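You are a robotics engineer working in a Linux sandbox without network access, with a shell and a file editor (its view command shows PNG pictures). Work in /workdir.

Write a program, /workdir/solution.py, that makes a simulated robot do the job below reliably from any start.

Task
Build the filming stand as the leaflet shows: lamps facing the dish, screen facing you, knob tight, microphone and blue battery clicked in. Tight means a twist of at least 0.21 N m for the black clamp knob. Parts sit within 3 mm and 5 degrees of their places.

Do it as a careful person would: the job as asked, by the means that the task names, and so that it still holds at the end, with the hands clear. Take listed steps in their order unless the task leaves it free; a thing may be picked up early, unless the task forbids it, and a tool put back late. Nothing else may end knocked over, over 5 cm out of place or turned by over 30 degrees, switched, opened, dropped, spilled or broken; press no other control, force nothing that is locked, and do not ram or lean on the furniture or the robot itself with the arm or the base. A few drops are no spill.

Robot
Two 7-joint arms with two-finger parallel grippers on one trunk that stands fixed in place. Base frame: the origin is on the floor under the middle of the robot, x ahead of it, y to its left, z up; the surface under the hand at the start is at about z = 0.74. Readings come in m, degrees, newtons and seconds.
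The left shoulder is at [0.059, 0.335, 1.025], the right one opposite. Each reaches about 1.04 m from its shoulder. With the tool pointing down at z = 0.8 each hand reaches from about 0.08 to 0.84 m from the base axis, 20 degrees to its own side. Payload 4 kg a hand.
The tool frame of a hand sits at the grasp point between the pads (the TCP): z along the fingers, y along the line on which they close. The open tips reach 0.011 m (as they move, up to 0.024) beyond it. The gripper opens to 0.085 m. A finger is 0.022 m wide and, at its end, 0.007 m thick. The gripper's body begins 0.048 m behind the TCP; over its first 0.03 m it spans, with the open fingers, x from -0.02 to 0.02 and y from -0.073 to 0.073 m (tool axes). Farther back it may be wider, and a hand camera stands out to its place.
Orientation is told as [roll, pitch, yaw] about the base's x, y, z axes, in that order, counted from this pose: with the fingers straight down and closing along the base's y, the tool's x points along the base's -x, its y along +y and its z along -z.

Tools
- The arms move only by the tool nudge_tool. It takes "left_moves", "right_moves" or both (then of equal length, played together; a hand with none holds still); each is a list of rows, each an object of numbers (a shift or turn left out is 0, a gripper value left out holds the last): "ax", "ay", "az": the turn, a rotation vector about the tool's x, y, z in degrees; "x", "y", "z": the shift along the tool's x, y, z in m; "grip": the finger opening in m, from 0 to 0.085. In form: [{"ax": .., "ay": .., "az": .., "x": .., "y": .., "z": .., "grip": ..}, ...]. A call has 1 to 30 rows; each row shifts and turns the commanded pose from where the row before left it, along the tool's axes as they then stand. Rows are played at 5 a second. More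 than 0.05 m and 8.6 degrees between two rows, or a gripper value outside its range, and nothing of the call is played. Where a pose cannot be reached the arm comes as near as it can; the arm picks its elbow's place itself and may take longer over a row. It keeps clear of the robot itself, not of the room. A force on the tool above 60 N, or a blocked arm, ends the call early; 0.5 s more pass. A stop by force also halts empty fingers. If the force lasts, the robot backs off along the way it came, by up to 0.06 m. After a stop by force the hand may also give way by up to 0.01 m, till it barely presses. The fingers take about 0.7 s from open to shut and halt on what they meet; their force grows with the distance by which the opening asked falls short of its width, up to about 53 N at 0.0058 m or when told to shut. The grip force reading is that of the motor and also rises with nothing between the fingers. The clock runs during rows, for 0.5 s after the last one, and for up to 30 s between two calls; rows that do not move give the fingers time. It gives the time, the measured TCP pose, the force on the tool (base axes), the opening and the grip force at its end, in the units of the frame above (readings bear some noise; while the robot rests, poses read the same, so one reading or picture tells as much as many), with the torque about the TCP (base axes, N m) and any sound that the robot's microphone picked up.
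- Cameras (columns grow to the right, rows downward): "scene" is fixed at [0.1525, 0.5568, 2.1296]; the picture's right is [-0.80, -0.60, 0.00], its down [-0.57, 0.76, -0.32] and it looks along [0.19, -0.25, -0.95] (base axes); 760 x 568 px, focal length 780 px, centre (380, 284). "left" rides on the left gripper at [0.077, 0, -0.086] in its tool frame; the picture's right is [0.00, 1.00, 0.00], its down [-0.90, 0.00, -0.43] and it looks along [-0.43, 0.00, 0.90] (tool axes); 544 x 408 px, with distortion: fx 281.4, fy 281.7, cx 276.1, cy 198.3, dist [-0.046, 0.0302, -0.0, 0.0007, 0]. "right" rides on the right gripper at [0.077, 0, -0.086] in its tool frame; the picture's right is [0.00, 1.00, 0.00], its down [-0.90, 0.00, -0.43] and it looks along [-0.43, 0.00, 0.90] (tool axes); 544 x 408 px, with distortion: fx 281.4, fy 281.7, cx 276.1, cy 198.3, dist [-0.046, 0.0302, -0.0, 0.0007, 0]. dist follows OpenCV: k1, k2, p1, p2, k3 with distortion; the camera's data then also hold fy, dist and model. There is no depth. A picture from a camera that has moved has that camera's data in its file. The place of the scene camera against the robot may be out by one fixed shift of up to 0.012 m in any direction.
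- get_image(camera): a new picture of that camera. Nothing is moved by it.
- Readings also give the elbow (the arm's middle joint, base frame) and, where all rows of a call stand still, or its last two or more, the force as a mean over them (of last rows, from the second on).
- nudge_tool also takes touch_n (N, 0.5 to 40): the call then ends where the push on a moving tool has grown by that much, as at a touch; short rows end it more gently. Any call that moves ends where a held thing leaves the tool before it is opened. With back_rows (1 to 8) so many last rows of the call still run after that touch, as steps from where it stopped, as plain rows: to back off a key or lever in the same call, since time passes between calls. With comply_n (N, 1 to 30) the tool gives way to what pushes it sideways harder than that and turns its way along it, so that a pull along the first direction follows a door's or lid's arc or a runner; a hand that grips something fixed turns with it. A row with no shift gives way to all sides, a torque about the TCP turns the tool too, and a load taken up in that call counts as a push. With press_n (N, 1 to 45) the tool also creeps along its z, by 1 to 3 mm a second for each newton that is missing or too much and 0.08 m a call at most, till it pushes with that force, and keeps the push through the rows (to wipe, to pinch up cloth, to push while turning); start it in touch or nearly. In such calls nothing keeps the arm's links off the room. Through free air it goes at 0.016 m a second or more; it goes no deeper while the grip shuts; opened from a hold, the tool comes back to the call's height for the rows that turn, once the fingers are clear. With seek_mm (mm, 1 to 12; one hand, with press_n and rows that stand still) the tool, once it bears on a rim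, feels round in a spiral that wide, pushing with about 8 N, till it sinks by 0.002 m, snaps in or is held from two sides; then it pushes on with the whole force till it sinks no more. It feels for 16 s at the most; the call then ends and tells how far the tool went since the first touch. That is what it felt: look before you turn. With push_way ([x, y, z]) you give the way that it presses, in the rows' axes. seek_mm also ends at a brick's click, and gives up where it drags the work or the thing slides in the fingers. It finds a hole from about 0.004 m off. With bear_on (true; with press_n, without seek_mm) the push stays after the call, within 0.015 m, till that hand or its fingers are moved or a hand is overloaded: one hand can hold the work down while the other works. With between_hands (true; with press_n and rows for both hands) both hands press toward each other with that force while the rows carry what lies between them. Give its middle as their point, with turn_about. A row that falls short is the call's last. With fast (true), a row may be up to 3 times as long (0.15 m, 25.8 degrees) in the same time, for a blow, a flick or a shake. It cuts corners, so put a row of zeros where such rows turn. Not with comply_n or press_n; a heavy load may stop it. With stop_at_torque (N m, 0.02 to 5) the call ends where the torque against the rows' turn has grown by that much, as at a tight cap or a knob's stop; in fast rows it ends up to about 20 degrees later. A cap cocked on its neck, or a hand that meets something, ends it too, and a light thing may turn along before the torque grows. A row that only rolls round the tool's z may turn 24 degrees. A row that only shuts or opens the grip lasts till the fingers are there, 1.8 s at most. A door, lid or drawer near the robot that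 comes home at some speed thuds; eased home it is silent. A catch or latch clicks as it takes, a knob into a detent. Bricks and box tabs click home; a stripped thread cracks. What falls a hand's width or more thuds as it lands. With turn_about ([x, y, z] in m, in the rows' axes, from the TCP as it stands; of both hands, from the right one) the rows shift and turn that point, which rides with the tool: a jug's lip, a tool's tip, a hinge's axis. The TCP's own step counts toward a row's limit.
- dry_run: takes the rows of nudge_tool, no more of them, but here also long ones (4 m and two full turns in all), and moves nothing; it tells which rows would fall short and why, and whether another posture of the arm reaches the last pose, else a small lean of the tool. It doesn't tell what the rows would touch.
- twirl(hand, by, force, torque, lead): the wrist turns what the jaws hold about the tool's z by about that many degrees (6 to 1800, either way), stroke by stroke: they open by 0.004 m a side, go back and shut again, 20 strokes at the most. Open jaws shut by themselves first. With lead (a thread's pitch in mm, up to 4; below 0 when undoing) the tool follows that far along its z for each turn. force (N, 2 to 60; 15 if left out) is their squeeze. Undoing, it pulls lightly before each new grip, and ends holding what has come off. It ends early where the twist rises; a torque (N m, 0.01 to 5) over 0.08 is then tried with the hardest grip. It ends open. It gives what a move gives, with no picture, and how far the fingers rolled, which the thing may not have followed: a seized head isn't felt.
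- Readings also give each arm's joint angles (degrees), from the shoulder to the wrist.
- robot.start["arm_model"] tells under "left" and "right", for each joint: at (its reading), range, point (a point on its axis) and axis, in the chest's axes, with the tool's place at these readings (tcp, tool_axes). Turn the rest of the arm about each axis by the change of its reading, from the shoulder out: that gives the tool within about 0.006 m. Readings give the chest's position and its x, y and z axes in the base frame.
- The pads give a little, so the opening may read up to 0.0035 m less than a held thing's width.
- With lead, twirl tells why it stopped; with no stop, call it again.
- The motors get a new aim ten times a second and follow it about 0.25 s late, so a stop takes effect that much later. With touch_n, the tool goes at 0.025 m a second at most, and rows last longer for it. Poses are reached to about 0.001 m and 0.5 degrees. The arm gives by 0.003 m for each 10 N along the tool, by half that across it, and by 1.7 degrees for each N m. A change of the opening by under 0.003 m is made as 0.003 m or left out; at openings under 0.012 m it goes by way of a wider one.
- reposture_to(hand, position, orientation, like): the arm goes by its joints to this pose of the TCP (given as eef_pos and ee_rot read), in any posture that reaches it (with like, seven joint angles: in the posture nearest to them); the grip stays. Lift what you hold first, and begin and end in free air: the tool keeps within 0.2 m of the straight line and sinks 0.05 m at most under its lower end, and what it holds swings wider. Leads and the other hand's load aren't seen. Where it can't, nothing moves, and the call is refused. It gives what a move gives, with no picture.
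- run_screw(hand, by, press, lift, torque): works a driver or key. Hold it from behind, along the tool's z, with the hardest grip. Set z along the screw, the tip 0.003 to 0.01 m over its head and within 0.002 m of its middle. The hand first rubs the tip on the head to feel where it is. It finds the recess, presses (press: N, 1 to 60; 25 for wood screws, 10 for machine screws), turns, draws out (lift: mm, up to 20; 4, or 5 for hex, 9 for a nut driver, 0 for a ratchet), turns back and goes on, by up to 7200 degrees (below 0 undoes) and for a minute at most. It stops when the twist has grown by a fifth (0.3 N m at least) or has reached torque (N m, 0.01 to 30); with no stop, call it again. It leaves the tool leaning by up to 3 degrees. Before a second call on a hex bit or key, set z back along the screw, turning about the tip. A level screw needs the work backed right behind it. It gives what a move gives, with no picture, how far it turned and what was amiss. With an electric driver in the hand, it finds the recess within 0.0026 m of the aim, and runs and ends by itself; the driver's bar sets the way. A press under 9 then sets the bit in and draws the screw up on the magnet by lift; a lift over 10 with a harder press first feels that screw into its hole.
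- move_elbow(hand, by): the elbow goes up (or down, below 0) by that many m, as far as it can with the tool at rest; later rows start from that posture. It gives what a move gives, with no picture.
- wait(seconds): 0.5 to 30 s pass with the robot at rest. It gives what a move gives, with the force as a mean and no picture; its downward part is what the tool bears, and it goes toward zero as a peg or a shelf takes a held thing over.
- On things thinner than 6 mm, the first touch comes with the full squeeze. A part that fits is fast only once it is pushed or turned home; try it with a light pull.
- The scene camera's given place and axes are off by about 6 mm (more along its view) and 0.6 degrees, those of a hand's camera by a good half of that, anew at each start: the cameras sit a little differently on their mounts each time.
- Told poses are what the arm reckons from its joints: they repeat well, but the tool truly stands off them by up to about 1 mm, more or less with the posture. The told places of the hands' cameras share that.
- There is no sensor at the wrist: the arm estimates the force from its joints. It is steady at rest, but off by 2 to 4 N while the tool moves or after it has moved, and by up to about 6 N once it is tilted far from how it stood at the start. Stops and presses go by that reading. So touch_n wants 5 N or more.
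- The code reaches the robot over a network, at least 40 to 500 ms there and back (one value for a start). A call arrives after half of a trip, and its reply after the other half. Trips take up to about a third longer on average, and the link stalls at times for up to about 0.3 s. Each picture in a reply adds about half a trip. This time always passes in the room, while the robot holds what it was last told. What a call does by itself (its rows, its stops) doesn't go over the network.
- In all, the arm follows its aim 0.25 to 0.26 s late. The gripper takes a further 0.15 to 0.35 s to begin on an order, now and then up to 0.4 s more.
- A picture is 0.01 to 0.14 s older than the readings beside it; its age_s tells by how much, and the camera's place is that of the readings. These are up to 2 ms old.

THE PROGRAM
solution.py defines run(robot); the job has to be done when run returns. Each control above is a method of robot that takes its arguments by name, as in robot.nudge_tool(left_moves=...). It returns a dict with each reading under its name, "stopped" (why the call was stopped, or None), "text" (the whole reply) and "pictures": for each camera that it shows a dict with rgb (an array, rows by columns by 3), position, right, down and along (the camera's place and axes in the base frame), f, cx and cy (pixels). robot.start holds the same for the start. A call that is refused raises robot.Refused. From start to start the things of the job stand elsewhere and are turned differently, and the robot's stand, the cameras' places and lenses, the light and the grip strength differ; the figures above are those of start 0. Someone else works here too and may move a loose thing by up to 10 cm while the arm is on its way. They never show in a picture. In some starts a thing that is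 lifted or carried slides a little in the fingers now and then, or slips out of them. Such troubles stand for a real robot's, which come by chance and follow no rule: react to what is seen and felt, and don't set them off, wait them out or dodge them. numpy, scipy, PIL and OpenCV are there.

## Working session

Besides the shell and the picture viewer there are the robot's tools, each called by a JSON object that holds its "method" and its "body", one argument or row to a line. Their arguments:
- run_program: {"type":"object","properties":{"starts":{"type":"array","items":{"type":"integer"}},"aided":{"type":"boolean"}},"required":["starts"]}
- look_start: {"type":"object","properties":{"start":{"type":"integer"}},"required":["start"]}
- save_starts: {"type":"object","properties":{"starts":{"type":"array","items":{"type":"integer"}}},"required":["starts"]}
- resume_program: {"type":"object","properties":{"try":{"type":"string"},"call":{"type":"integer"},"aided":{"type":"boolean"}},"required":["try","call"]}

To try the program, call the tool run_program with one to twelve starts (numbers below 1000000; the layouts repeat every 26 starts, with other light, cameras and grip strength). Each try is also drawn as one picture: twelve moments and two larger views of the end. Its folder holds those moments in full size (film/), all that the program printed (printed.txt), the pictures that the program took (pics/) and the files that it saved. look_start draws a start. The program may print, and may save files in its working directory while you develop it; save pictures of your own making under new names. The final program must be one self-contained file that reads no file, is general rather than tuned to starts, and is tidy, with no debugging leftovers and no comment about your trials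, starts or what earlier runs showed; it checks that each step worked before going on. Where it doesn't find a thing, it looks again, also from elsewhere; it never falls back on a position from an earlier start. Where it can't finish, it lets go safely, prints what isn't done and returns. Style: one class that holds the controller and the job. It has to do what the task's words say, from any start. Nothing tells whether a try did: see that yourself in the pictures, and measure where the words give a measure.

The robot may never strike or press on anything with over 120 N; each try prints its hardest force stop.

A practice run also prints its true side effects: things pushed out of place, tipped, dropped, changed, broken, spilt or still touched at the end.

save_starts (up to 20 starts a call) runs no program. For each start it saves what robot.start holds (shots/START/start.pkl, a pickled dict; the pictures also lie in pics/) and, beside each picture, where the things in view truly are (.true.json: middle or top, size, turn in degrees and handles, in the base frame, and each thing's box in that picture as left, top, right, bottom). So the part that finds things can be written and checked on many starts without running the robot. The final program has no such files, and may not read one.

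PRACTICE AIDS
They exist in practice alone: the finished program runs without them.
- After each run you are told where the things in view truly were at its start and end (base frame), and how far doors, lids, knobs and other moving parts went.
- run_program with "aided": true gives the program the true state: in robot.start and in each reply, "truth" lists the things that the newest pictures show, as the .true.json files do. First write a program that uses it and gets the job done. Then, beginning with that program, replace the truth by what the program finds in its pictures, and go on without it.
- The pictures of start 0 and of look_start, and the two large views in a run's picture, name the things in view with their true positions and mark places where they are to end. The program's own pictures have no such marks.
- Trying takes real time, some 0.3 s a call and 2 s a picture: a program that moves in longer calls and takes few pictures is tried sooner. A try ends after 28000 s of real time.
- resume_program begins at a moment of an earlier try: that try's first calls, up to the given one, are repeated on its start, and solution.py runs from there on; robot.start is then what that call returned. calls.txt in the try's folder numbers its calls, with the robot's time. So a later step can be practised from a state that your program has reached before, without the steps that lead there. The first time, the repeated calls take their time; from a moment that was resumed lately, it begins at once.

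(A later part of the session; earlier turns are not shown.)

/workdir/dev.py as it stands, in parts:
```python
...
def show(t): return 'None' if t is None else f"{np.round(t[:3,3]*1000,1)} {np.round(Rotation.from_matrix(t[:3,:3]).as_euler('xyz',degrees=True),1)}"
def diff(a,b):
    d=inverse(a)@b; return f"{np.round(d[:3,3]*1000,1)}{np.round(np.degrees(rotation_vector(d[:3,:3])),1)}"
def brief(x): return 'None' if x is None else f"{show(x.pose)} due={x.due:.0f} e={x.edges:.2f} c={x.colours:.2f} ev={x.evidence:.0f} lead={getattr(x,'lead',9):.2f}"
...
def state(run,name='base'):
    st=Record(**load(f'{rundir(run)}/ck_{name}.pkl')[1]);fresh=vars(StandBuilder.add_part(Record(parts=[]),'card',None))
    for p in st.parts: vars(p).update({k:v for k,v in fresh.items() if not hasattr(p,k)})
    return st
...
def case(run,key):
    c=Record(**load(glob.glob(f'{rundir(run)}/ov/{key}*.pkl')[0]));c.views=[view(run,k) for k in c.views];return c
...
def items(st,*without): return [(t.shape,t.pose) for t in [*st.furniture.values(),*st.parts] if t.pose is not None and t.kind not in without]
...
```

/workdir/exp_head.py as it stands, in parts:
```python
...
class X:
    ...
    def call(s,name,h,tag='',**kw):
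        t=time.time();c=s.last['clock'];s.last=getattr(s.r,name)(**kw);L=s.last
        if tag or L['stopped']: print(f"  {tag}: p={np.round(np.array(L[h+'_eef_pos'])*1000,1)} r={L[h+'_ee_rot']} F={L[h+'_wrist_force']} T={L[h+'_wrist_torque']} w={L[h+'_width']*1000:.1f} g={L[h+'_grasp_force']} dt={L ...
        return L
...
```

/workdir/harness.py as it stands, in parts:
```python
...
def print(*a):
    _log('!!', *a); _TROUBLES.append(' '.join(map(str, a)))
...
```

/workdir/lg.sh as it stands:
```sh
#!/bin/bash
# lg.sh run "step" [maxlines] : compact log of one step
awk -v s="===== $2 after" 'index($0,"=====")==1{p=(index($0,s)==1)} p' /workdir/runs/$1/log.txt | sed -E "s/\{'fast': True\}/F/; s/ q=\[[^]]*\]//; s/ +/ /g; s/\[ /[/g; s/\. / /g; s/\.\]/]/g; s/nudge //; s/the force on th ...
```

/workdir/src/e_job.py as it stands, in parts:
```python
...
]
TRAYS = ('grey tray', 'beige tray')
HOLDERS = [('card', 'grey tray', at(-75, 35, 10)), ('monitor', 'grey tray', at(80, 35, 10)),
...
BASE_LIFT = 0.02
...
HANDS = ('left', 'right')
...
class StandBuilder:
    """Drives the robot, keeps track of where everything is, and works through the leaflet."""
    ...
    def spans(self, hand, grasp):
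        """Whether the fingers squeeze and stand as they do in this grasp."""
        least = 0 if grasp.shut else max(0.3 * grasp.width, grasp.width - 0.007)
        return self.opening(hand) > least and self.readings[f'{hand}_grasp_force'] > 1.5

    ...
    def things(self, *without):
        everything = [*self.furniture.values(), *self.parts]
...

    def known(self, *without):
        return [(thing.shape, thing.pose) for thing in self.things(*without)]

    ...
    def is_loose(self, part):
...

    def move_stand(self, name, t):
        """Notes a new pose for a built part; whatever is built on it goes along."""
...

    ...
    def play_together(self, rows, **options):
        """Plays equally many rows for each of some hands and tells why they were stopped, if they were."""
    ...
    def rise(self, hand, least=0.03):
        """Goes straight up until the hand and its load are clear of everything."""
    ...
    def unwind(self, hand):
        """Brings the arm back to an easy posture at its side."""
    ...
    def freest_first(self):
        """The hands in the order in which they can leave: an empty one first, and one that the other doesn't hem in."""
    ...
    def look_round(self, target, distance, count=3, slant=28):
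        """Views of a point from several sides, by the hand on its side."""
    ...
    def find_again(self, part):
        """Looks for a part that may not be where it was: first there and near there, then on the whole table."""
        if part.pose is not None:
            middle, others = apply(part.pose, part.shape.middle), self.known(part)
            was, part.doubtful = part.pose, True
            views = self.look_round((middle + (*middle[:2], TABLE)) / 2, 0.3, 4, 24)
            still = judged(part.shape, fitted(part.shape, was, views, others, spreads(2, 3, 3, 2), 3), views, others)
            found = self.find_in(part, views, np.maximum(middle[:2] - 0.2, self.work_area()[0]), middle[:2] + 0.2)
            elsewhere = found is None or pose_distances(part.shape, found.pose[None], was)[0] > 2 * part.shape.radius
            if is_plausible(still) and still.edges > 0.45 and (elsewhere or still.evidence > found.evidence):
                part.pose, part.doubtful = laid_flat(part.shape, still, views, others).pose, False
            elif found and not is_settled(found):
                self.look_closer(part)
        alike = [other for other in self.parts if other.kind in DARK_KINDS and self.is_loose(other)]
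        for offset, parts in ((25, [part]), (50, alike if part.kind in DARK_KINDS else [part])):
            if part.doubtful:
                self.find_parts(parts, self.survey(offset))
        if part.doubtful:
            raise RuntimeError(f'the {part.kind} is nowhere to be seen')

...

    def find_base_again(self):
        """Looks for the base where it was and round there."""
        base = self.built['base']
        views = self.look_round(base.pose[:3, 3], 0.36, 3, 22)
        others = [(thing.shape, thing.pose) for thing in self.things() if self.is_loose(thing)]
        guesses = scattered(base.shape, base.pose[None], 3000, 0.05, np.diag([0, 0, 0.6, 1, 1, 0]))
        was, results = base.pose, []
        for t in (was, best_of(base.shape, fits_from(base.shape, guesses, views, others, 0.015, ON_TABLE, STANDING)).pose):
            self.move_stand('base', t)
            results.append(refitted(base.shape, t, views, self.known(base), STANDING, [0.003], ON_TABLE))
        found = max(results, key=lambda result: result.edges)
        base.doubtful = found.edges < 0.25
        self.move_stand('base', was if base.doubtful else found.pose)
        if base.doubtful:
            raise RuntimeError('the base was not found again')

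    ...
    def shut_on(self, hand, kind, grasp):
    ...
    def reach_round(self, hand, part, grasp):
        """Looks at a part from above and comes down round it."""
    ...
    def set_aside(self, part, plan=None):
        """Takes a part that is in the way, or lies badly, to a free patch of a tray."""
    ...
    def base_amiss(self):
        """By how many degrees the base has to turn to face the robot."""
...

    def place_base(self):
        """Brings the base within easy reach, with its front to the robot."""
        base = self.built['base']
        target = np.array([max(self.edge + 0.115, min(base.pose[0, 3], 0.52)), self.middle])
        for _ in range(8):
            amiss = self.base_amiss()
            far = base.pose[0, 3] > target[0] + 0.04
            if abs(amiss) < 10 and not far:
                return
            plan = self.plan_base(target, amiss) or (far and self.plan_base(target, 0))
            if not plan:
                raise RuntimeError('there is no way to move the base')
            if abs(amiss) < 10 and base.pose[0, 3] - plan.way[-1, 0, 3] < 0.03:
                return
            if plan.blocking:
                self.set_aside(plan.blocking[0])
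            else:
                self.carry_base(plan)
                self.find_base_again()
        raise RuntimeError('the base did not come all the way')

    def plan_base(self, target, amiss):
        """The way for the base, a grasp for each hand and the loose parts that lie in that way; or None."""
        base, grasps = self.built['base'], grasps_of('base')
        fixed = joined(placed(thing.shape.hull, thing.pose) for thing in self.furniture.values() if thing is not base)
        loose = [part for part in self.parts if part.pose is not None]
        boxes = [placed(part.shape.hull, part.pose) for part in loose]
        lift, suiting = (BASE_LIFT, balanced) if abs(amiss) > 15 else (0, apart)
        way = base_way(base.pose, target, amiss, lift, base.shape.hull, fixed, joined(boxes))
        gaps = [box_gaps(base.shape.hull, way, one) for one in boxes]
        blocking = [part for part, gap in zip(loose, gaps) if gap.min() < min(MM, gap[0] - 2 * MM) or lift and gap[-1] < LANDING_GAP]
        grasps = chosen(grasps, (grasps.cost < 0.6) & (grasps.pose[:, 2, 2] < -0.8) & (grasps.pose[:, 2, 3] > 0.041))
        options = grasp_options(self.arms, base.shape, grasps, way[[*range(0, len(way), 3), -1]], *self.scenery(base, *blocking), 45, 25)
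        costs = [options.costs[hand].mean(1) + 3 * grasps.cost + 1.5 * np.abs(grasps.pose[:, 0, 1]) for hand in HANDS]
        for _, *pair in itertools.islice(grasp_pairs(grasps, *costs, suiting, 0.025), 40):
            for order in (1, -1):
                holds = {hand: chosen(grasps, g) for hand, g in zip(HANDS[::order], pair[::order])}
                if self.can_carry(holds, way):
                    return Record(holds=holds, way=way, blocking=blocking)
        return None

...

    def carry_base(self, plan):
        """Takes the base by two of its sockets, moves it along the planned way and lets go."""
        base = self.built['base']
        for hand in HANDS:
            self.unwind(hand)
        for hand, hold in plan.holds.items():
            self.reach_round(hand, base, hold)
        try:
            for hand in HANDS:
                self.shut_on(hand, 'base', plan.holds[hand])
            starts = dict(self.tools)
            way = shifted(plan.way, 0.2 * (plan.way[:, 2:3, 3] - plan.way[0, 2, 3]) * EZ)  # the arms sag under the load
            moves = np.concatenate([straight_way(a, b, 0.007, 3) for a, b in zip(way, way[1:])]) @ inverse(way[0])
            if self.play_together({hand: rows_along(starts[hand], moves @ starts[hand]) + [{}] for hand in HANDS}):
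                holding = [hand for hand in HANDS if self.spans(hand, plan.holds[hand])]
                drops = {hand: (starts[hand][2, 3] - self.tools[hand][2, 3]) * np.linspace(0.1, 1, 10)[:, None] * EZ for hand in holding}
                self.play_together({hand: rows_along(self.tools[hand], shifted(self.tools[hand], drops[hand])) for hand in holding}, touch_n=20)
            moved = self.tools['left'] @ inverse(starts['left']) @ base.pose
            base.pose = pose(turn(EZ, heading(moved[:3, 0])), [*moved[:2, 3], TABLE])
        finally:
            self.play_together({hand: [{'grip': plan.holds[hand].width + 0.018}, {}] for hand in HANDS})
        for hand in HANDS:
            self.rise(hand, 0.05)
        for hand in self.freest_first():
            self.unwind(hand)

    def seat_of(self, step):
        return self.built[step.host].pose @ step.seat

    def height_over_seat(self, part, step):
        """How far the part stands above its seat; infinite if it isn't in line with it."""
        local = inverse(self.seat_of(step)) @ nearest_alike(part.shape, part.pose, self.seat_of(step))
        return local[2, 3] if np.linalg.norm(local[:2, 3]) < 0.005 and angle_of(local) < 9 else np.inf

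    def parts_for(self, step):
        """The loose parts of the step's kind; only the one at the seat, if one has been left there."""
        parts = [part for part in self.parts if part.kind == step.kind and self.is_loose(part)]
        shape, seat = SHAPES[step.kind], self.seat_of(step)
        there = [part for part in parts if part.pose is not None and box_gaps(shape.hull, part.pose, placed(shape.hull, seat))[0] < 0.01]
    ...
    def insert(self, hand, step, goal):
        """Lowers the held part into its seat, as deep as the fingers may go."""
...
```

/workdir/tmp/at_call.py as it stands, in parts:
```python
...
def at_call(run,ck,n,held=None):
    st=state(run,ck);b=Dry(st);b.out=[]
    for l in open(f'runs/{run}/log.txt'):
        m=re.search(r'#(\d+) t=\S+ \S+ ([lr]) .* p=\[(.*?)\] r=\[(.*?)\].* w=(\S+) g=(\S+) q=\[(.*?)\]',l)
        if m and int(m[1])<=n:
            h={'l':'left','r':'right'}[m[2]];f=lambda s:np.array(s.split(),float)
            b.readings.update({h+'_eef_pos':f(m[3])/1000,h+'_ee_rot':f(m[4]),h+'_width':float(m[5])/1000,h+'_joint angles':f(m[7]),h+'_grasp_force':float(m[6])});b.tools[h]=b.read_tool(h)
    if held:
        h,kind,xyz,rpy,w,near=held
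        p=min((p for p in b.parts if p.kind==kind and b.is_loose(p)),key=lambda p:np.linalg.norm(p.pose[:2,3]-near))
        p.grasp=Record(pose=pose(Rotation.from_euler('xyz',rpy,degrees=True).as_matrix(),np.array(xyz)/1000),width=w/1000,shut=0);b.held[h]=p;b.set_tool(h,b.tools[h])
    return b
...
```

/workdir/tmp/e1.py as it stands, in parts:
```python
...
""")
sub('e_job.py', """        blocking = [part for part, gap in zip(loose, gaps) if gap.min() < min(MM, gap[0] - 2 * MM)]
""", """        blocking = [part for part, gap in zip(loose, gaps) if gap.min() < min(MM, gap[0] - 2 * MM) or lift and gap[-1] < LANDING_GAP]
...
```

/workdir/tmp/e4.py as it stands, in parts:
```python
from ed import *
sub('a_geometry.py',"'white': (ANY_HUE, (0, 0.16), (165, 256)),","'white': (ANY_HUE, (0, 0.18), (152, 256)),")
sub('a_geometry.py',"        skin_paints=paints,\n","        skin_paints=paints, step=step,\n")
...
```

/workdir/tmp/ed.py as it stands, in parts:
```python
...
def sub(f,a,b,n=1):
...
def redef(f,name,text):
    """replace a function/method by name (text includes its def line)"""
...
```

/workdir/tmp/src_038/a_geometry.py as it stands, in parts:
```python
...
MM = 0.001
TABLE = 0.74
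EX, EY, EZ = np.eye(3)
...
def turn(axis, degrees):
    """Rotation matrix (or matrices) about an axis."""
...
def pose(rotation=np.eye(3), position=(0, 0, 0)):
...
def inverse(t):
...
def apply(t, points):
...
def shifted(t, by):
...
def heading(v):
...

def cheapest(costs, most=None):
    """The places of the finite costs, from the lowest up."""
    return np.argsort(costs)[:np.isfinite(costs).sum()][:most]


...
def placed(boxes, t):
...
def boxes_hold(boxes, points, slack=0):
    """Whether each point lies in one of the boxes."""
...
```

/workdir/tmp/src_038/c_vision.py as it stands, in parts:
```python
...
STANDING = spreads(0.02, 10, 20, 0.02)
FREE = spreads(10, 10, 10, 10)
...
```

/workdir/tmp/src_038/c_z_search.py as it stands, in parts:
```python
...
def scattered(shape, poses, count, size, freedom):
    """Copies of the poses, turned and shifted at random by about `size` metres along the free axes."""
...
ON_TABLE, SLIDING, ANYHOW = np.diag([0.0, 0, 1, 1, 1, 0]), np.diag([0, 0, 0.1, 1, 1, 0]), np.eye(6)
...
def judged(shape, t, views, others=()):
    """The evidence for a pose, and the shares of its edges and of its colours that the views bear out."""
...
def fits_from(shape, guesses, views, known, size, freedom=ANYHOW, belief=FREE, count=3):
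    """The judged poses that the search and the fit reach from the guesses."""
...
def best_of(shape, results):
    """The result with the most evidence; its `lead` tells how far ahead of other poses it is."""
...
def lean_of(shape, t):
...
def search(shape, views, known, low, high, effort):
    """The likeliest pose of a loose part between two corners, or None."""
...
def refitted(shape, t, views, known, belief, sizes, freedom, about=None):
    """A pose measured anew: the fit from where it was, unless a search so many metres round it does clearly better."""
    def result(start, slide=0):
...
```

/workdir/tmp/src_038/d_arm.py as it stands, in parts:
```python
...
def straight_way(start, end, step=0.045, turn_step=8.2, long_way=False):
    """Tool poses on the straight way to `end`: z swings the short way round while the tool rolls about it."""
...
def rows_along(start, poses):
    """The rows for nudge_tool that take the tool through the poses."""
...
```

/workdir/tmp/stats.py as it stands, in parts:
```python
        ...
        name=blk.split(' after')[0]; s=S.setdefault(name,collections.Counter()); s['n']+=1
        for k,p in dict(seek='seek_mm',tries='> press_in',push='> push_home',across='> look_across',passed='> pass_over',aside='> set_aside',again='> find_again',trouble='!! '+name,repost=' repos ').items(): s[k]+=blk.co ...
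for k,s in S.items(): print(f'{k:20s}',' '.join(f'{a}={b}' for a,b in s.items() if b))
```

{"method": "resume_program", "body": {
  "try": "039_start157",
  "call": 63
}}

```text
start 157: the program ran to its end; ended at 190 s after 49 calls; force stops 0; side effects: none; picture: runs/041_start157/film.png
truly, at the start (base frame, m): camera stand base middle [0.433, 0.077, 0.772], turned 7.0 degrees; small tasting dish middle [0.347, 0.257, 0.763], turned 82.0 degrees; white reflector card middle [0.519, 0.468, 0.79], turned -94.0 degrees; blue monitor middle [0.508, 0.314, 0.807], turned -94.0 degrees; white power bank middle [0.681, 0.346, 0.75], turned 89.0 degrees; square column middle [0.6, 0.493, 0.843], turned -94.0 degrees; red boom middle [0.437, 0.429, 0.766], turned -175.0 degrees; small black camera middle [0.442, -0.183, 0.773], turned 171.0 degrees; orange windshield middle [0.504, -0.41, 0.762], turned 34.0 degrees; lamp stalk middle [0.595, 0.408, 0.795], turned -94.0 degrees; grey lamp head middle [0.33, -0.17, 0.775], turned -5.0 degrees; yellow lamp battery middle [0.479, -0.048, 0.746], turned 1.0 degrees; lamp diffuser middle [0.593, -0.13, 0.781], turned -90.0 degrees; lamp stalk middle [0.591, 0.348, 0.795], turned -94.0 degrees; grey lamp head middle [0.364, -0.23, 0.775], turned 162.0 degrees; yellow lamp battery middle [0.62, -0.193, 0.77], turned -105.0 degrees
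truly, at the end (base frame, m): camera stand base middle [0.472, 0.102, 0.772], turned -91.0 degrees; small tasting dish middle [0.347, 0.257, 0.763], turned 82.0 degrees; white reflector card middle [0.519, 0.468, 0.79], turned -94.0 degrees; blue monitor middle [0.508, 0.314, 0.807], turned -94.0 degrees; white power bank middle [0.681, 0.346, 0.75], turned 89.0 degrees; square column middle [0.6, 0.493, 0.843], turned -94.0 degrees; red boom middle [0.437, 0.429, 0.766], turned -175.0 degrees; small black camera middle [0.432, -0.198, 0.773], turned 173.0 degrees; orange windshield middle [0.504, -0.416, 0.763], turned 35.0 degrees; lamp stalk middle [0.595, 0.408, 0.795], turned -94.0 degrees; grey lamp head middle [0.32, -0.189, 0.775], turned -3.0 degrees; yellow lamp battery middle [0.394, -0.064, 0.746], turned 58.0 degrees; lamp diffuser middle [0.581, -0.138, 0.781], turned -87.0 degrees; lamp stalk middle [0.591, 0.348, 0.795], turned -94.0 degrees; grey lamp head middle [0.357, -0.248, 0.775], turned 165.0 degrees; yellow lamp battery middle [0.611, -0.2, 0.77], turned -103.0 degrees

troubles=0 calls=112 t=190 real=149 cpu=6
```

```bash
cd /workdir && grep -B1 RR runs/041_start157/log.txt | grep -v '^--' | sed -E 's/ +/ /g; s/ q=.*//; s/ F=.*//; s/ t=[0-9]+ nudge l n=[0-9]//' | paste - - | cut -c1-190; grep -h -A12 "> carry_base" runs/03[89]*/log.txt >/dev/null; for r in runs/03[89]*; do grep -h "reach_round .* base@\|^ *#.* l n=[0-9]* .*g=[3-5][0-9] " <(awk '/===== base/{p=1} /===== refl/{p=0} p' $r/log.txt) | sed -E 's/ +/ /g; s/.*grasp\(/(/; s/.* p=\[[^ ]* [^ ]* *([^ ]*) *\].*F=\[.* ([^ ]+) *\] w=.* g=([0-9]+).*/z\1 F\2 g\3/; s/ c=.*//' | tr '\n' ' ' | cut -c1-230; echo " $r"; done | grep F-[0-9][0-9]\\\|F-[6-9]
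```

```text
 #80 p=[338.2 36.7 807.3] r=[ 0. -1. -173.]	 RR [535.1 59.5 804.5] [2.4, -0.4, 0.4] [0.04, 0.08, -0.1] [2.9, 0.5, -17.1] [-0.09, 0.59, -0.44]
 #81 p=[332.5 54. 809.2] r=[ 0. -0. -180.]	 RR [530.9 55.5 803.6] [1.0, 5.7, -0.5] [-0.21, 0.1, -0.1] [-3.3, -1.6, -11.2] [0.02, 0.0, 0.3]
 #82 p=[328.9 72.3 808.8] r=[ 0. -0. 170.]	 RR [524.7 39.3 803.4] [1.2, 4.0, -0.1] [-0.06, -0.04, -0.11] [-1.2, -1.5, -11.5] [0.05, 0.41, 0.18]
 #83 p=[329. 86.8 808.3] r=[ 0. 0. 160.]	 RR [516. 21.5 803.1] [4.2, 7.2, 0.3] [0.19, -0.03, -0.1] [-1.3, 1.5, -12.3] [0.04, 0.1, 0.36]
 #84 p=[331.9 107.8 808.7] r=[ 0. -0. 150.]	 RR [503.6 9.6 803. ] [2.5, 3.9, 0.8] [0.06, 0.06, -0.01] [-0.4, 0.5, -11.5] [-0.16, 0.3, -0.08]
 #85 p=[337.4 132.4 809.4] r=[ 0. -0. 140.]	 RR [489.1 5.7 802.9] [1.8, 1.6, 0.9] [0.09, -0.03, -0.11] [-1.8, -0.6, -13.7] [0.12, 0.27, -0.32]
 #86 p=[346.2 156.8 809.1] r=[ 0. -0. 130.]	 RR [474.2 5.7 802.8] [1.5, 3.9, 0.1] [0.17, -0.15, -0.12] [-1.8, -2.7, -11.7] [0.27, -0.22, 0.11]
 #87 p=[357.4 178.8 809.2] r=[ 0. -0. 120.]	 RR [456.1 7.4 802.8] [2.4, 1.2, 0.3] [0.22, -0.05, -0.05] [-1.3, -1.1, -14.1] [0.01, 0.04, -0.11]
 #88 p=[373.5 190.9 809. ] r=[ 0. -0. 110.]	 RR [440.9 5. 802.5] [1.9, 1.4, 1.0] [-0.09, 0.28, -0.24] [-3.8, 0.8, -12.1] [-0.13, -0.22, -0.07]
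 #89 p=[396.1 196.2 808.4] r=[ 0. -0. 100.]	 RR [430. 1. 802.5] [1.4, 1.8, 0.6] [-0.12, -0.02, 0.07] [-2.2, 0.2, -12.4] [-0.16, 0.12, 0.06]
 #90 p=[422.1 195.6 808.6] r=[ 0. -0. 90.]	 RR [422.1 -2.8 802.2] [2.0, 2.9, -0.4] [-0.12, 0.16, -0.07] [-2.9, 2.6, -12.5] [-0.27, 0.1, -0.07]
 #91 p=[443. 200.5 808. ] r=[ 0. 0. 90.]	 RR [440.8 2.5 802. ] [-2.6, -0.2, 0.3] [0.01, 0.17, -0.05] [-2.2, -1.0, -11.5] [-0.34, 0.0, -0.19]
 #92 p=[443.2 203. 795. ] r=[ 0. 0. 90.]	 RR [441.2 5.2 797.9] [-11.5, -5.5, 30.6] [-0.09, 0.31, -0.26] [-3.9, 6.9, 12.6] [-0.12, 0.67, -0.29]
 #93 p=[443.2 203. 795. ] r=[ 0. 0. 90.]	 RR [441.2 5.2 797.9] [-11.7, -5.9, 31.4] [-0.09, 0.29, -0.24] [-3.9, 6.4, 11.0] [-0.01, 0.31, -0.18]
 #94 p=[442.7 200.6 783.5] r=[ 0. -0. 90.]	 RR [442.8 3.3 779.9] [0.5, 0.4, 0.7] [-0.02, 0.16, -0.04] [0.4, 0.4, 0.0] [-0.02, 0.13, -0.06]
([-100. -30. 44.][180. 0. 0.] w=24 ([103.8 -30. 41. ][180. -15. 180.] w=24 z783.7 F0.3 g42 z807.9 F-12.2 g41 z784.7 F-11.2 g42 
([-98.2 -30. 43.8][180. 30. 180.] w=24 ([ 0. 51. 52.3][180. -30. 90.] w=30 z783.5 F1.5 g44 z802.1 F-12.3 g44 z806.6 F-7.9 g43 z785.7 F-1.3 g44 
([-103.8 -30. 41. ][180. -15. 0.] w=24 ([100. -30. 44.][180. 0. 180.] w=24 z781.2 F0.3 g53 z804.1 F-11.3 g53 z781.7 F-8.6 g53 
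([-16.5 70. 68. ][180. 30. 180.] w=30 ([-103.8 -30. 41. ][180. -15. 0.] w=24 ([100. -30. 44.][180. 0. 180.] w=24 z781.1 F4.5 g48 z805.7 F-6.1 g48 z781.9 F-4.3 g48 
([ 98.7 -30. 41.5][180. -15. 180.] w=24 ([-100. -30. 44.][180. 0. 180.] w=24 z783.7 F-0.6 g43 z807.8 F-13.2 g43 z784.3 F-8.7 g43 
([-100. -30. 44.][180. 0. 0.] w=24 ([ 98.7 -30. 41.5][180. 15. 0.] w=24 z784. F-0.1 g42 z808.1 F-11.3 g42 z793.2 F10.5 g42 
([-98.2 -30. 43.8][180. 30. 180.] w=24 ([ 0. 51. 52.3][180. -30. 90.] w=30 z783.4 F-0.6 g54 z801.9 F-12. g54 z806.4 F-8.8 g54 z783.9 F-8.1 g54 
([ 98.7 -30. 41.5][180. -15. 180.] w=24 ([-100. -30. 44.][180. 0. 180.] w=24 z783.6 F3.1 g52 z807.5 F-12. g52 z784.2 F-6.4 g52 
([ 98.7 -30. 41.5][180. -15. 180.] w=24 ([-100. -30. 44.][180. 0. 180.] w=24 z784.3 F-1.9 g51 z807.6 F-11.1 g51 z784.9 F-12.5 g52 
([-100. -30. 44.][180. 0. 0.] w=24 ([100. -30. 44.][180. 0. 90.] w=24 z783.4 F2.3 g46 z807.2 F-9.5 g45 z783.9 F-4.7 g46 
```

```bash
cd /workdir && grep -n "def lean_of" -A6 src/c_z_search.py; grep -n "def levelled" -A10 src/c_z_search.py; grep -n "def laid_flat" -A14 src/c_z_search.py; grep -n "^ON_TABLE\|^SLIDING\|def is_plausible\|def is_certain\|def is_settled" -A2 src/c_z_search.py; cd tmp; cat > e2.py <<'E'
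from ed import *
redef('e_job.py','find_base_again','''
    def see_trays(self, views):
        """Notes it if a tray has been shifted; the loose parts on it have gone along."""
        for tray in (self.furniture[name] for name in TRAYS):
            others, plate = self.known(tray), placed(tray.shape.hull, tray.pose)
            found = refitted(tray.shape, tray.pose, views, others, STANDING, [0.008, 0.03], ON_TABLE)
            if found.due > 800 and found.moved > 0.002 and found.edges > judged(tray.shape, tray.pose, views, others).edges + 0.2:
                for part in self.things(*self.furniture.values()):
                    foot = [*apply(part.pose, part.shape.middle)[:2], TABLE + MM]
                    if self.is_loose(part) and boxes_hold(plate, [foot])[0]:
                        part.pose = found.pose @ inverse(tray.pose) @ part.pose
                tray.pose = found.pose

    def find_base_again(self):
        """Looks for the base where it was and round there; it may lie askew on something."""
        base = self.built['base']
        views = self.look_round(base.pose[:3, 3], 0.36, 3, 22)
        others = [(thing.shape, thing.pose) for thing in self.things() if self.is_loose(thing)]
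        was, results = base.pose, []
        guesses = scattered(base.shape, on_table(was)[None], 3000, 0.05, np.diag([0, 0, 0.6, 1, 1, 0]))
        for t in (on_table(was), best_of(base.shape, fits_from(base.shape, guesses, views, others, 0.015, ON_TABLE, STANDING)).pose):
            self.move_stand('base', t)
            flat = refitted(base.shape, t, views, self.known(base), STANDING, [0.003], ON_TABLE)
            askew = refitted(base.shape, flat.pose, views, self.known(base), FREE, [0.006], np.diag([1, 1, 0.2, 0.3, 0.3, 0.7]))
            results.append(askew if lean_of(base.shape, askew.pose) > 1 and askew.edges > flat.edges + 0.1 else flat)
        found = max(results, key=lambda result: result.edges)
        base.doubtful = found.edges < 0.25
        self.move_stand('base', was if base.doubtful else found.pose)
        self.see_trays(views)
        if base.doubtful:
            raise RuntimeError('the base was not found again')
''')
sub('e_job.py', """            middle, others = apply(part.pose, part.shape.middle), self.known(part)
            was, part.doubtful = part.pose, True
            views = self.look_round((middle + (*middle[:2], TABLE)) / 2, 0.3, 4, 24)
""", """            middle, part.doubtful = apply(part.pose, part.shape.middle), True
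            views = self.look_round((middle + (*middle[:2], TABLE)) / 2, 0.3, 4, 24)
            self.see_trays(views)
            was, others = part.pose, self.known(part)
""")
sub('a_geometry.py', '''def cheapest(''', '''def on_table(t):
    """The pose of a board, laid flat on the table."""
    return pose(turn(EZ, heading(t[:3, 0])), [*t[:2, 3], TABLE])


def cheapest(''')
redef('e_job.py','place_base','''
    def place_base(self):
        """Brings the base within easy reach, flat on the table and with its front to the robot."""
        base = self.built['base']
        target = np.array([max(self.edge + 0.115, min(base.pose[0, 3], 0.52)), self.middle])
        for _ in range(8):
            amiss = self.base_amiss()
            square = abs(amiss) < 10 and lean_of(base.shape, base.pose) < 1
            far = base.pose[0, 3] > target[0] + 0.04
            if square and not far:
                return
            plan = self.plan_base(target, amiss) or (far and self.plan_base(target, 0))
            if not plan:
                raise RuntimeError('there is no way to move the base')
            if square and base.pose[0, 3] - plan.way[-1, 0, 3] < 0.03:
                return
            if plan.blocking:
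                self.set_aside(plan.blocking[0])
            else:
                self.carry_base(plan)
                self.find_base_again()
        raise RuntimeError('the base did not come all the way')
''')
sub('e_job.py', """(BASE_LIFT, balanced) if abs(amiss) > 15 else (0, apart)""", """(BASE_LIFT, balanced) if abs(amiss) > 15 or lean_of(base.shape, base.pose) > 1 else (0, apart)""")
sub('e_job.py', """return Record(holds=holds, way=way, blocking=blocking)""", """return Record(holds=holds, way=way, lift=lift, blocking=blocking)""")
redef('e_job.py','carry_base','''
    def carry_base(self, plan):
        """Takes the base by two of its sockets, moves it along the planned way and lets go."""
        base = self.built['base']
        for hand in HANDS:
            self.unwind(hand)
        for hand, hold in plan.holds.items():
            self.reach_round(hand, base, hold)
        try:
            for hand in HANDS:
                self.shut_on(hand, 'base', plan.holds[hand])
            start = self.tools['left']
            self.lead_base(plan)
            base.pose = on_table(self.tools['left'] @ inverse(start) @ base.pose)
        finally:
            self.play_together({hand: [{'grip': plan.holds[hand].width + 0.018}, {}] for hand in HANDS})
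        for hand in HANDS:
            self.rise(hand, 0.05)
        for hand in self.freest_first():
            self.unwind(hand)

    def lead_base(self, plan):
        """Moves both hands along the base's way; sets it down early if they are stopped or one doesn't take its share."""
        starts = dict(self.tools)
        way = shifted(plan.way, 0.2 * (plan.way[:, 2:3, 3] - TABLE) * EZ)  # the arms sag under the load

        def play(poses):
            moves = np.concatenate([straight_way(a, b, 0.007, 3) for a, b in zip(poses, poses[1:])]) @ inverse(poses[0])
            return self.play_together({hand: rows_along(tool, moves @ tool) + [{}] for hand, tool in self.tools.items()})

        def bears(hand):
            return self.spans(hand, plan.holds[hand]) and self.readings[f'{hand}_wrist_force'][2] < -2.5

        if play(way[:2]) or plan.lift and not all(map(bears, HANDS)) or play(way[1:]):
            shares = np.linspace(0.1, 1, 10)[:, None]
            self.play_together({hand: rows_along(tool, shifted(tool, (starts[hand][2, 3] - tool[2, 3]) * shares * EZ))
                                for hand, tool in self.tools.items() if bears(hand)}, touch_n=20)
''')
E
python e2.py; cd ..; cat > tmp/trays.py <<'E'
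import sys,re; sys.path.insert(0,'.')
from dev import *
for run in sys.argv[1:]:
    L=open(f'runs/{run}/log.txt').read().split('\n'); step=None; n=0
    for i,l in enumerate(L):
        if l.startswith('====='): step=l[6:].split(' after')[0].replace(' ','_')
        m=re.search(r'~ (\d+_\d+)_find_base_again',l)
        if m and 'find_base_again_base' not in L[i-1] and n<2:
            n+=1; c=case(run,m.group(1)); b=StandBuilder.__new__(StandBuilder); vars(b).update(vars(state(run,step)))
            b.move_stand('base',c.t); b.look_round=lambda *a: c.views; old=[b.furniture[k].pose for k in TRAYS]; t=time.time()
            b.find_base_again()
            print(run[-3:],step,show(b.built['base'].pose),[diff(o,b.furniture[k].pose) for o,k in zip(old,TRAYS) if o is not b.furniture[k].pose],f'{time.time()-t:.1f}')
E
python tmp/trays.py 039_start157 038_start139 039_start159 039_start166 039_start170 039_start172 038_start143 038_start147
```

```text
270:def lean_of(shape, t):
271-    return angle_of(levelled(shape, t).T @ t[:3, :3])
272-
273-
274-def dropped(shape, t, known):
275-    """The pose straight above or below t at which the shape touches the table or a board."""
276-    corners = apply(t, shape.corners)
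263:def levelled(shape, t):
264-    """The rotation nearest to that of t in which a shape lies flat."""
265-    r = (t @ shape.symmetries)[:, :3, :3]
266-    k, axis = np.unravel_index(np.argmax(np.abs(r[:, 2]) - 1e-4 * np.arange(len(r))[:, None]), (len(r), 3))
267-    return swing(r[k, :, axis] * np.sign(r[k, 2, axis]), EZ) @ t[:3, :3]
268-
269-
270-def lean_of(shape, t):
271-    return angle_of(levelled(shape, t).T @ t[:3, :3])
272-
273-
287:def laid_flat(shape, found, views, known):
288-    """A result with the shape flat on its floor, if the views go nearly as well with that; else the result as it is."""
289-    r, middle = levelled(shape, found.pose), apply(found.pose, shape.middle)
290-    flat = pose(r, middle - r @ shape.middle)
291-    rise = floor_heights(known, middle[None])[0] - apply(flat, shape.corners)[:, 2].min()
292-    if lean_of(shape, found.pose) > 8 or abs(rise) > 0.005:
293-        return found
294-    level = judged(shape, fitted(shape, shifted(flat, rise * EZ), views, known, STANDING), views, known)
295-    return Record(**{**vars(found), **vars(level)}) if level.evidence > 0.88 * found.evidence - 3 else found
296-
297-
298-def fit_at(shape, spot, views, known):
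299-    """The best pose round a spot: lying flat, leaning, or one of these another way round."""
300-    floors = np.unique(floor_heights(known, spot + 0.7 * shape.radius * FACES[:, 2]))
301-    guesses = np.concatenate([shifted(lying_poses(shape, 10), [*spot[:2], floor]) for floor in floors])
163:ON_TABLE, SLIDING, ANYHOW = np.diag([0.0, 0, 1, 1, 1, 0]), np.diag([0, 0, 0.1, 1, 1, 0]), np.eye(6)
164-
165-
--
237:def is_plausible(found):
238-    return found.due > 60 and found.edges > 0.36 and found.colours > 0.45
239-
--
241:def is_certain(found):
242-    return found.due > 300 and found.edges > 0.54 and found.colours > 0.6
243-
--
245:def is_settled(found):
246-    return is_certain(found) and found.lead > 0.25
247-
157 base [471.7 102.9 740. ] [  0.    0.  -90.8] [] 4.2
157 right_lamp_battery [471.7 103.1 740. ] [  0.    0.  -90.8] [] 2.8
139 base [561.2  73.7 743.7] [  2.8  -0.  -90. ] [] 3.5
139 dish [561.2  73.6 743.7] [  2.8   0.1 -90. ] [] 2.6
159 base [547.5  76.9 740. ] [  0.    0.  -90.2] [] 2.9
159 right_lamp [547.7  76.6 740. ] [  0.    0.  -90.1] [] 2.1
166 base [506.4 -25.4 740. ] [  0.  -0. -90.] [] 3.8
170 base [522.3 119.9 740. ] [  0.    0.  -90.1] [] 3.4
172 base [475.8 118.1 740. ] [  0.    0.  -89.9] [] 3.2
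143 base [546.4  76.4 740. ] [ -0.    0.  -90.4] [] 2.5
147 base [518.2  12.  740. ] [-0.  -0.  10.1] [] 3.0
147 base [517.8  23.9 740. ] [  0.   -0.  -89.8] [] 3.1
```

```bash
cd /workdir && sed -n 166,236p src/c_z_search.py; cat > tmp/trays2.py <<'E'
import sys,re; sys.path.insert(0,'.')
from dev import *
run='039_start157'
L=open(f'runs/{run}/log.txt').read().split('\n'); n=0
for i,l in enumerate(L):
    if l.startswith('====='): step=l[6:].split(' after')[0].replace(' ','_')
    if ('> find_again' in l or '> find_base_again' in l) and n<7:
        n+=1; k=int(re.search(r'#(\d+)',L[i+1]).group(1)); V=views(run,k,k+14)[:3 if 'base' in l else 4]
        b=StandBuilder.__new__(StandBuilder); vars(b).update(vars(state(run,step))); tray=b.furniture['beige tray']; others=b.known(tray)
        f=refitted(tray.shape, tray.pose, V, others, STANDING, [0.008, 0.03], ON_TABLE)
        print(step,brief(judged(tray.shape,tray.pose,V,others))[-45:],'|',brief(f))
E
python tmp/trays2.py
```

```text
def narrowed(shape, poses, views, size, freedom, count=3, apart=None):
    """The few best poses that a search with ever smaller steps reaches from the given ones."""
    for keep in (30, 22, 16, 12, 8, 6, count):
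        scores = overall_scores(shape, poses, views, 0.6 * size)
        best = best_distinct(shape, poses, scores, apart or 0.3 * shape.radius, keep)
        poses, size = scattered(shape, best, 400 // keep, size, freedom), max(0.68 * size, 0.7 * MM)
    return best


FACES = np.array([swing(way, EZ) for way in (EZ, -EZ, EX, -EX, EY, -EY)])
QUARTER_TURNS = np.concatenate([turn(EZ, yaw) @ FACES for yaw in (0, 90, 180, 270)])


def floor_heights(known, points):
    """The height of the table, or of the board that lies on it, under each point."""
    heights = np.full(len(points), TABLE)
    for shape, t in known:
        if shape.floor:
            heights[(np.abs(apply(inverse(t), points)[:, :2]) < shape.hull.halves[0, :2]).all(1)] = TABLE + shape.floor
    return heights


def lying_poses(shape, yaw_step):
    """The different ways in which a shape lies flat at height 0, with its middle over the origin."""
    poses = []
    for face, yaw in itertools.product(FACES, range(0, 360, yaw_step)):
        r = turn(EZ, yaw) @ face
        t = pose(r, -((shape.corners - shape.middle) @ face[2]).min() * EZ - r @ shape.middle)
        if not poses or pose_distances(shape, np.array(poses), t).min() > 0.14 * shape.radius:
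            poses.append(t)
    return np.array(poses)


def swept_spots(shape, views, known, low, high):
    """Places where the shape fits best when it is tried all over whatever has its paint."""
    step, lying = max(0.22 * shape.radius, 0.006), lying_poses(shape, 20)
    points = grid_between(low, high, (step, step, 1)).reshape(-1, 3)
    points[:, 2] = floor_heights(known, points)
    parts = [item for item in known if not item[0].floor]
    probes = points + np.linspace(0.01, np.ptp(shape.corners, axis=0).max() - 0.005, 3)[:, None, None] * EZ
    points = points[colour_votes(views, (paint_map(view, shape.paint, parts) for view in views), probes).max(0) > 0.3]
    tiles, scores = (points[:, :2] // 0.08) @ (1, 100), np.zeros(len(points))
    for tile in np.unique(tiles):
        here = points[tiles == tile]
        poses = shifted(lying, here[:, None]).reshape(-1, 4, 4)
        edges, colours = pose_scores(shape, poses, best_views(views, here.mean(0), 6), 0.45 * step)
        scores[tiles == tile] = (edges + 0.5 * np.minimum(colours, 0.4)).reshape(len(here), -1).max(1)
    while scores.max(initial=0) > 0.25:
        spot = points[np.argmax(scores)]
        scores[np.linalg.norm(points - spot, axis=1) < 0.8 * shape.radius] = 0
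        yield spot + 0.015 * EZ


def judged(shape, t, views, others=()):
    """The evidence for a pose, and the shares of its edges and of its colours that the views bear out."""
    due, found = edge_match(shape, t, views, others)
    shown = matching = 0
    for view in views:
        eye = view.camera[:3, 3]
        points = apply(t, shape.skin)
        areas = np.sum(unit(eye - points) * (shape.skin_normals @ t[:3, :3].T), 1)
        row, column, seen = lookups(view, *apply(inverse(view.camera), points).T)
        index = np.nonzero(seen & (areas > 0))[0]
        index = index[::len(index) // 250 + 1]
        index = index[~hidden(view, points[index], others) & ~boxes_hide(placed(shape.solids, t), eye, points[index])]
        shown += areas[index].sum()
        matching += areas[index] @ PAINT_TABLES[shape.skin_paints[index], view.tones[row[index], column[index]]]
    edges, colours = found / (due + 20), matching / (shown + 1)
    return Record(pose=t, due=due, edges=edges, colours=colours, evidence=(found - 0.25 * due) * colours)


base -90. ] due=713 e=0.09 c=0.51 ev=-58 lead=9.00 | [ 475.4 -240.7  739.9] [ -0.   -0.2 -87.4] due=618 e=0.46 c=0.77 ev=105 lead=9.00
left_lamp 0. ] due=6261 e=0.07 c=0.75 ev=-858 lead=9.00 | [ 474.8 -243.2  739.9] [ -0.   -0.2 -87.6] due=5952 e=0.47 c=0.80 ev=1057 lead=9.00
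right_lamp . ] due=8043 e=0.08 c=0.84 ev=-1166 lead=9.00 | [ 474.9 -243.6  739.9] [ -0.   -0.2 -87.5] due=7990 e=0.48 c=0.89 ev=1631 lead=9.00
left_diffuser . ] due=7595 e=0.08 c=0.84 ev=-1097 lead=9.00 | [ 475.4 -243.2  739.9] [ -0.   -0.2 -87.4] due=7787 e=0.61 c=0.92 ev=2615 lead=9.00
right_diffuser . ] due=8227 e=0.09 c=0.88 ev=-1164 lead=9.00 | [ 475.3 -243.2  739.9] [ -0.   -0.1 -87.5] due=8294 e=0.69 c=0.93 ev=3430 lead=9.00
left_lamp_battery . ] due=8636 e=0.09 c=0.87 ev=-1167 lead=9.00 | [ 475.3 -243.2  739.9] [ -0.   -0.1 -87.5] due=8258 e=0.68 c=0.92 ev=3289 lead=9.00
right_lamp_battery . ] due=7445 e=0.09 c=0.86 ev=-1051 lead=9.00 | [ 475.1 -242.6  739.9] [ -0.   -0.2 -87.5] due=7154 e=0.59 c=0.94 ev=2269 lead=9.00
```

```bash
cd /workdir && grep -n '!!' runs/039_start159/log.txt | cut -c1-150; W=210 ./lg.sh 039_start159 "right lamp" 36
```

```text
407:!! right lamp: the head slipped out of the right hand
509:!! right lamp: the head is nowhere to be seen
604:!! right lamp: the head is nowhere to be seen
692:!! right lamp: the head is nowhere to be seen
861:!! right lamp: the head does not go into its seat
974:!! right lamp: the head is nowhere to be seen
1053:!! right lamp: the head is nowhere to be seen
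1130:!! right lamp: the head is nowhere to be seen
1210:!! right lamp: the head is nowhere to be seen
1211:!! gave up on the right lamp
1220:!! Not done: right lamp, left diffuser, right diffuser, left lamp battery, right lamp battery, column, boom, knob, microphone, camera, windshield
===== right lamp after call 252 real=1028
> plan_transfer head@[453.9 -290.8 745.7][10.6 6.4 -117.7]
< plan_transfer cpu=0.1 plan(cost=0.8 right grasp([0 4.4 41.4][180 15 90] w=56 c=0.2) second=None)
#253 l n=15 F p=[409.3 605.9 1069.6] r=[0 0 90] F=[-1.1 -1.7 0 ] w=85.2 g=0 
#254 move_ l n=0 {'by': 0.3} p=[409.8 605.3 1069.1] r=[0 0 90] F=[0.8 0 0.4] w=85.2 g=0 left hand out of reach, approached as far as the arm can: row 1
> reach_round right head@[453.9 -290.8 745.7][10.6 6.4 -117.7] grasp([0 4.4 41.4][180 15 90] w=56 c=0.2)
 #255 r n=11 F p=[448.5 -293.2 826.4] r=[-6 -4 153] F=[1.4 0.5 0.9] w=84.8 g=0 
 #256 move_ r n=0 {'by': 0.3} p=[448.8 -293.2 826.8] r=[-6 -4 153] F=[0.4 1.1 0.2] w=84.8 g=0 right hand out of reach, approached as far as the arm can: row 1
 ~ 0257_064_reach_round_head d=[0.2 0.6 0.3][0.1 0.1 0.2] due=794 e=0.75 c=0.95
 #258 r n=3 p=[449 -293.3 826.8] r=[-6 -4 153] F=[0.4 0.9 0.1] w=78.0 g=0 
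 #259 r n=11 {t8} p=[447.6 -293.4 787.2] r=[-6 -4 153] F=[0.1 0.8 1.1] w=78.0 g=0 
#260 r n=2 p=[448 -293.2 787.1] r=[-6 -4 153] F=[0.1 0.5 0.9] w=56.0 g=45 
#261 r n=4 p=[447.8 -292.9 794.5] r=[-6 -4 153] F=[0.2 2 0.4] w=56.0 g=46 
#262 r n=3 p=[447.8 -293.3 817.1] r=[-6 -4 153] F=[0.1 0.4 0.3] w=56.0 g=45 
> insert right right lamp [517.5 -22.6 825 ][-1.5 0 -179.8]
 > line_up right right lamp [517.5 -22.6 825 ][-1.5 0 -179.8]
 #263 r n=14 p=[466.2 -221.1 868.3] r=[-6 -7 137] F=[0.4 0.6 0.4] w=0.8 g=0 STOP stopped in row 5 (right hand): the held thing left the tool; the commanded pose is now the measured one heard: thud
!! right lamp: the head slipped out of the right hand
> free_hand left
> free_hand right
 #264 r n=4 p=[466.1 -221.6 918.3] r=[-7 -7 137] F=[0 1.4 0.4] w=0.0 g=34 
#265 r n=12 F p=[410.2 -453.8 1070.2] r=[0 0 -90] F=[0.9 0.6 1.9] w=0.0 g=34 
> unwind right
 #266 r n=3 F p=[410.2 -453.6 1070.1] r=[0 0 -90] F=[0.9 0.5 1.8] w=0.0 g=34 
 #267 repos r n=0 {'position': [0.42, 0.45, 1.05], 'orientation': [-1.69, 1.19, -87.78], 'like': [-58.41, 19.28, -53.03, 90.94, 14.65, 79.44, 95.97]} p=[422 -454.5 1048.6] r=[-2 1 -88] F=[-1.2 0.3 -1.2] w=0.0 g
 #268 repos r n=0 {'position': [0.43, 0.46, 1.04], 'orientation': [-2.24, 0.78, -87.2], 'like': [-45.72, 16.44, -34.85, 91.15, 9.33, 77.8, 102.4]} p=[425 -457 1042] r=[-2 1 -88] F=[0.3 1.4 0.6] w=0.0 g=34 
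 #269 repos r n=0 {'position': [0.42, 0.46, 1.05], 'orientation': [-1.66, 0.05, -87.99], 'like': [-32.93, 12.88, -17.28, 91.71, 4.47, 77.57, 106.98]} p=[422 -458.1 1050.1] r=[-2 0 -88] F=[0.1 1.8 -1.1] w=0.0 g=
 #270 repos r n=0 {'position': [0.41, 0.45, 1.07], 'orientation': [0.0, 0.0, -90.0], 'like': [-20.05, 8.6, 0.3, 92.64, 0.05, 78.76, 109.72]} p=[410.2 -453.9 1070.6] r=[0 0 -90] F=[0.2 0.2 0.3] w=0.0 g=33 
> find_again head@[470.6 -218.8 826.4][7.9 6.4 -133.6]
 #271 r n=2 p=[410.3 -454 1070.2] r=[0 0 -90] F=[0.2 0.3 0.4] w=85.2 g=0 
 #272 r n=7 F p=[443.4 -136.9 985.5] r=[12 -25 -105] F=[0.5 0 -1.3] w=85.2 g=0 
 #274 r n=6 F p=[413.6 -166.4 990.5] r=[0 -25 -45] F=[-1.1 0.3 -2.2] w=85.2 g=0 
 #276 r n=19 F p=[413.1 -333.1 960.2] r=[12 -40 45] F=[0.7 2.1 3 ] w=85.2 g=0 
 #278 r n=6 F p=[526 -277.6 985.8] r=[12 -25 105] F=[0.3 0.6 0.4] w=85.2 g=0 
 > find_in head@[470.6 -218.8 826.4][7.9 6.4 -133.6] [4] [0.43 0.42] [0.67 0.02]
 < find_in cpu=8.6 None
```

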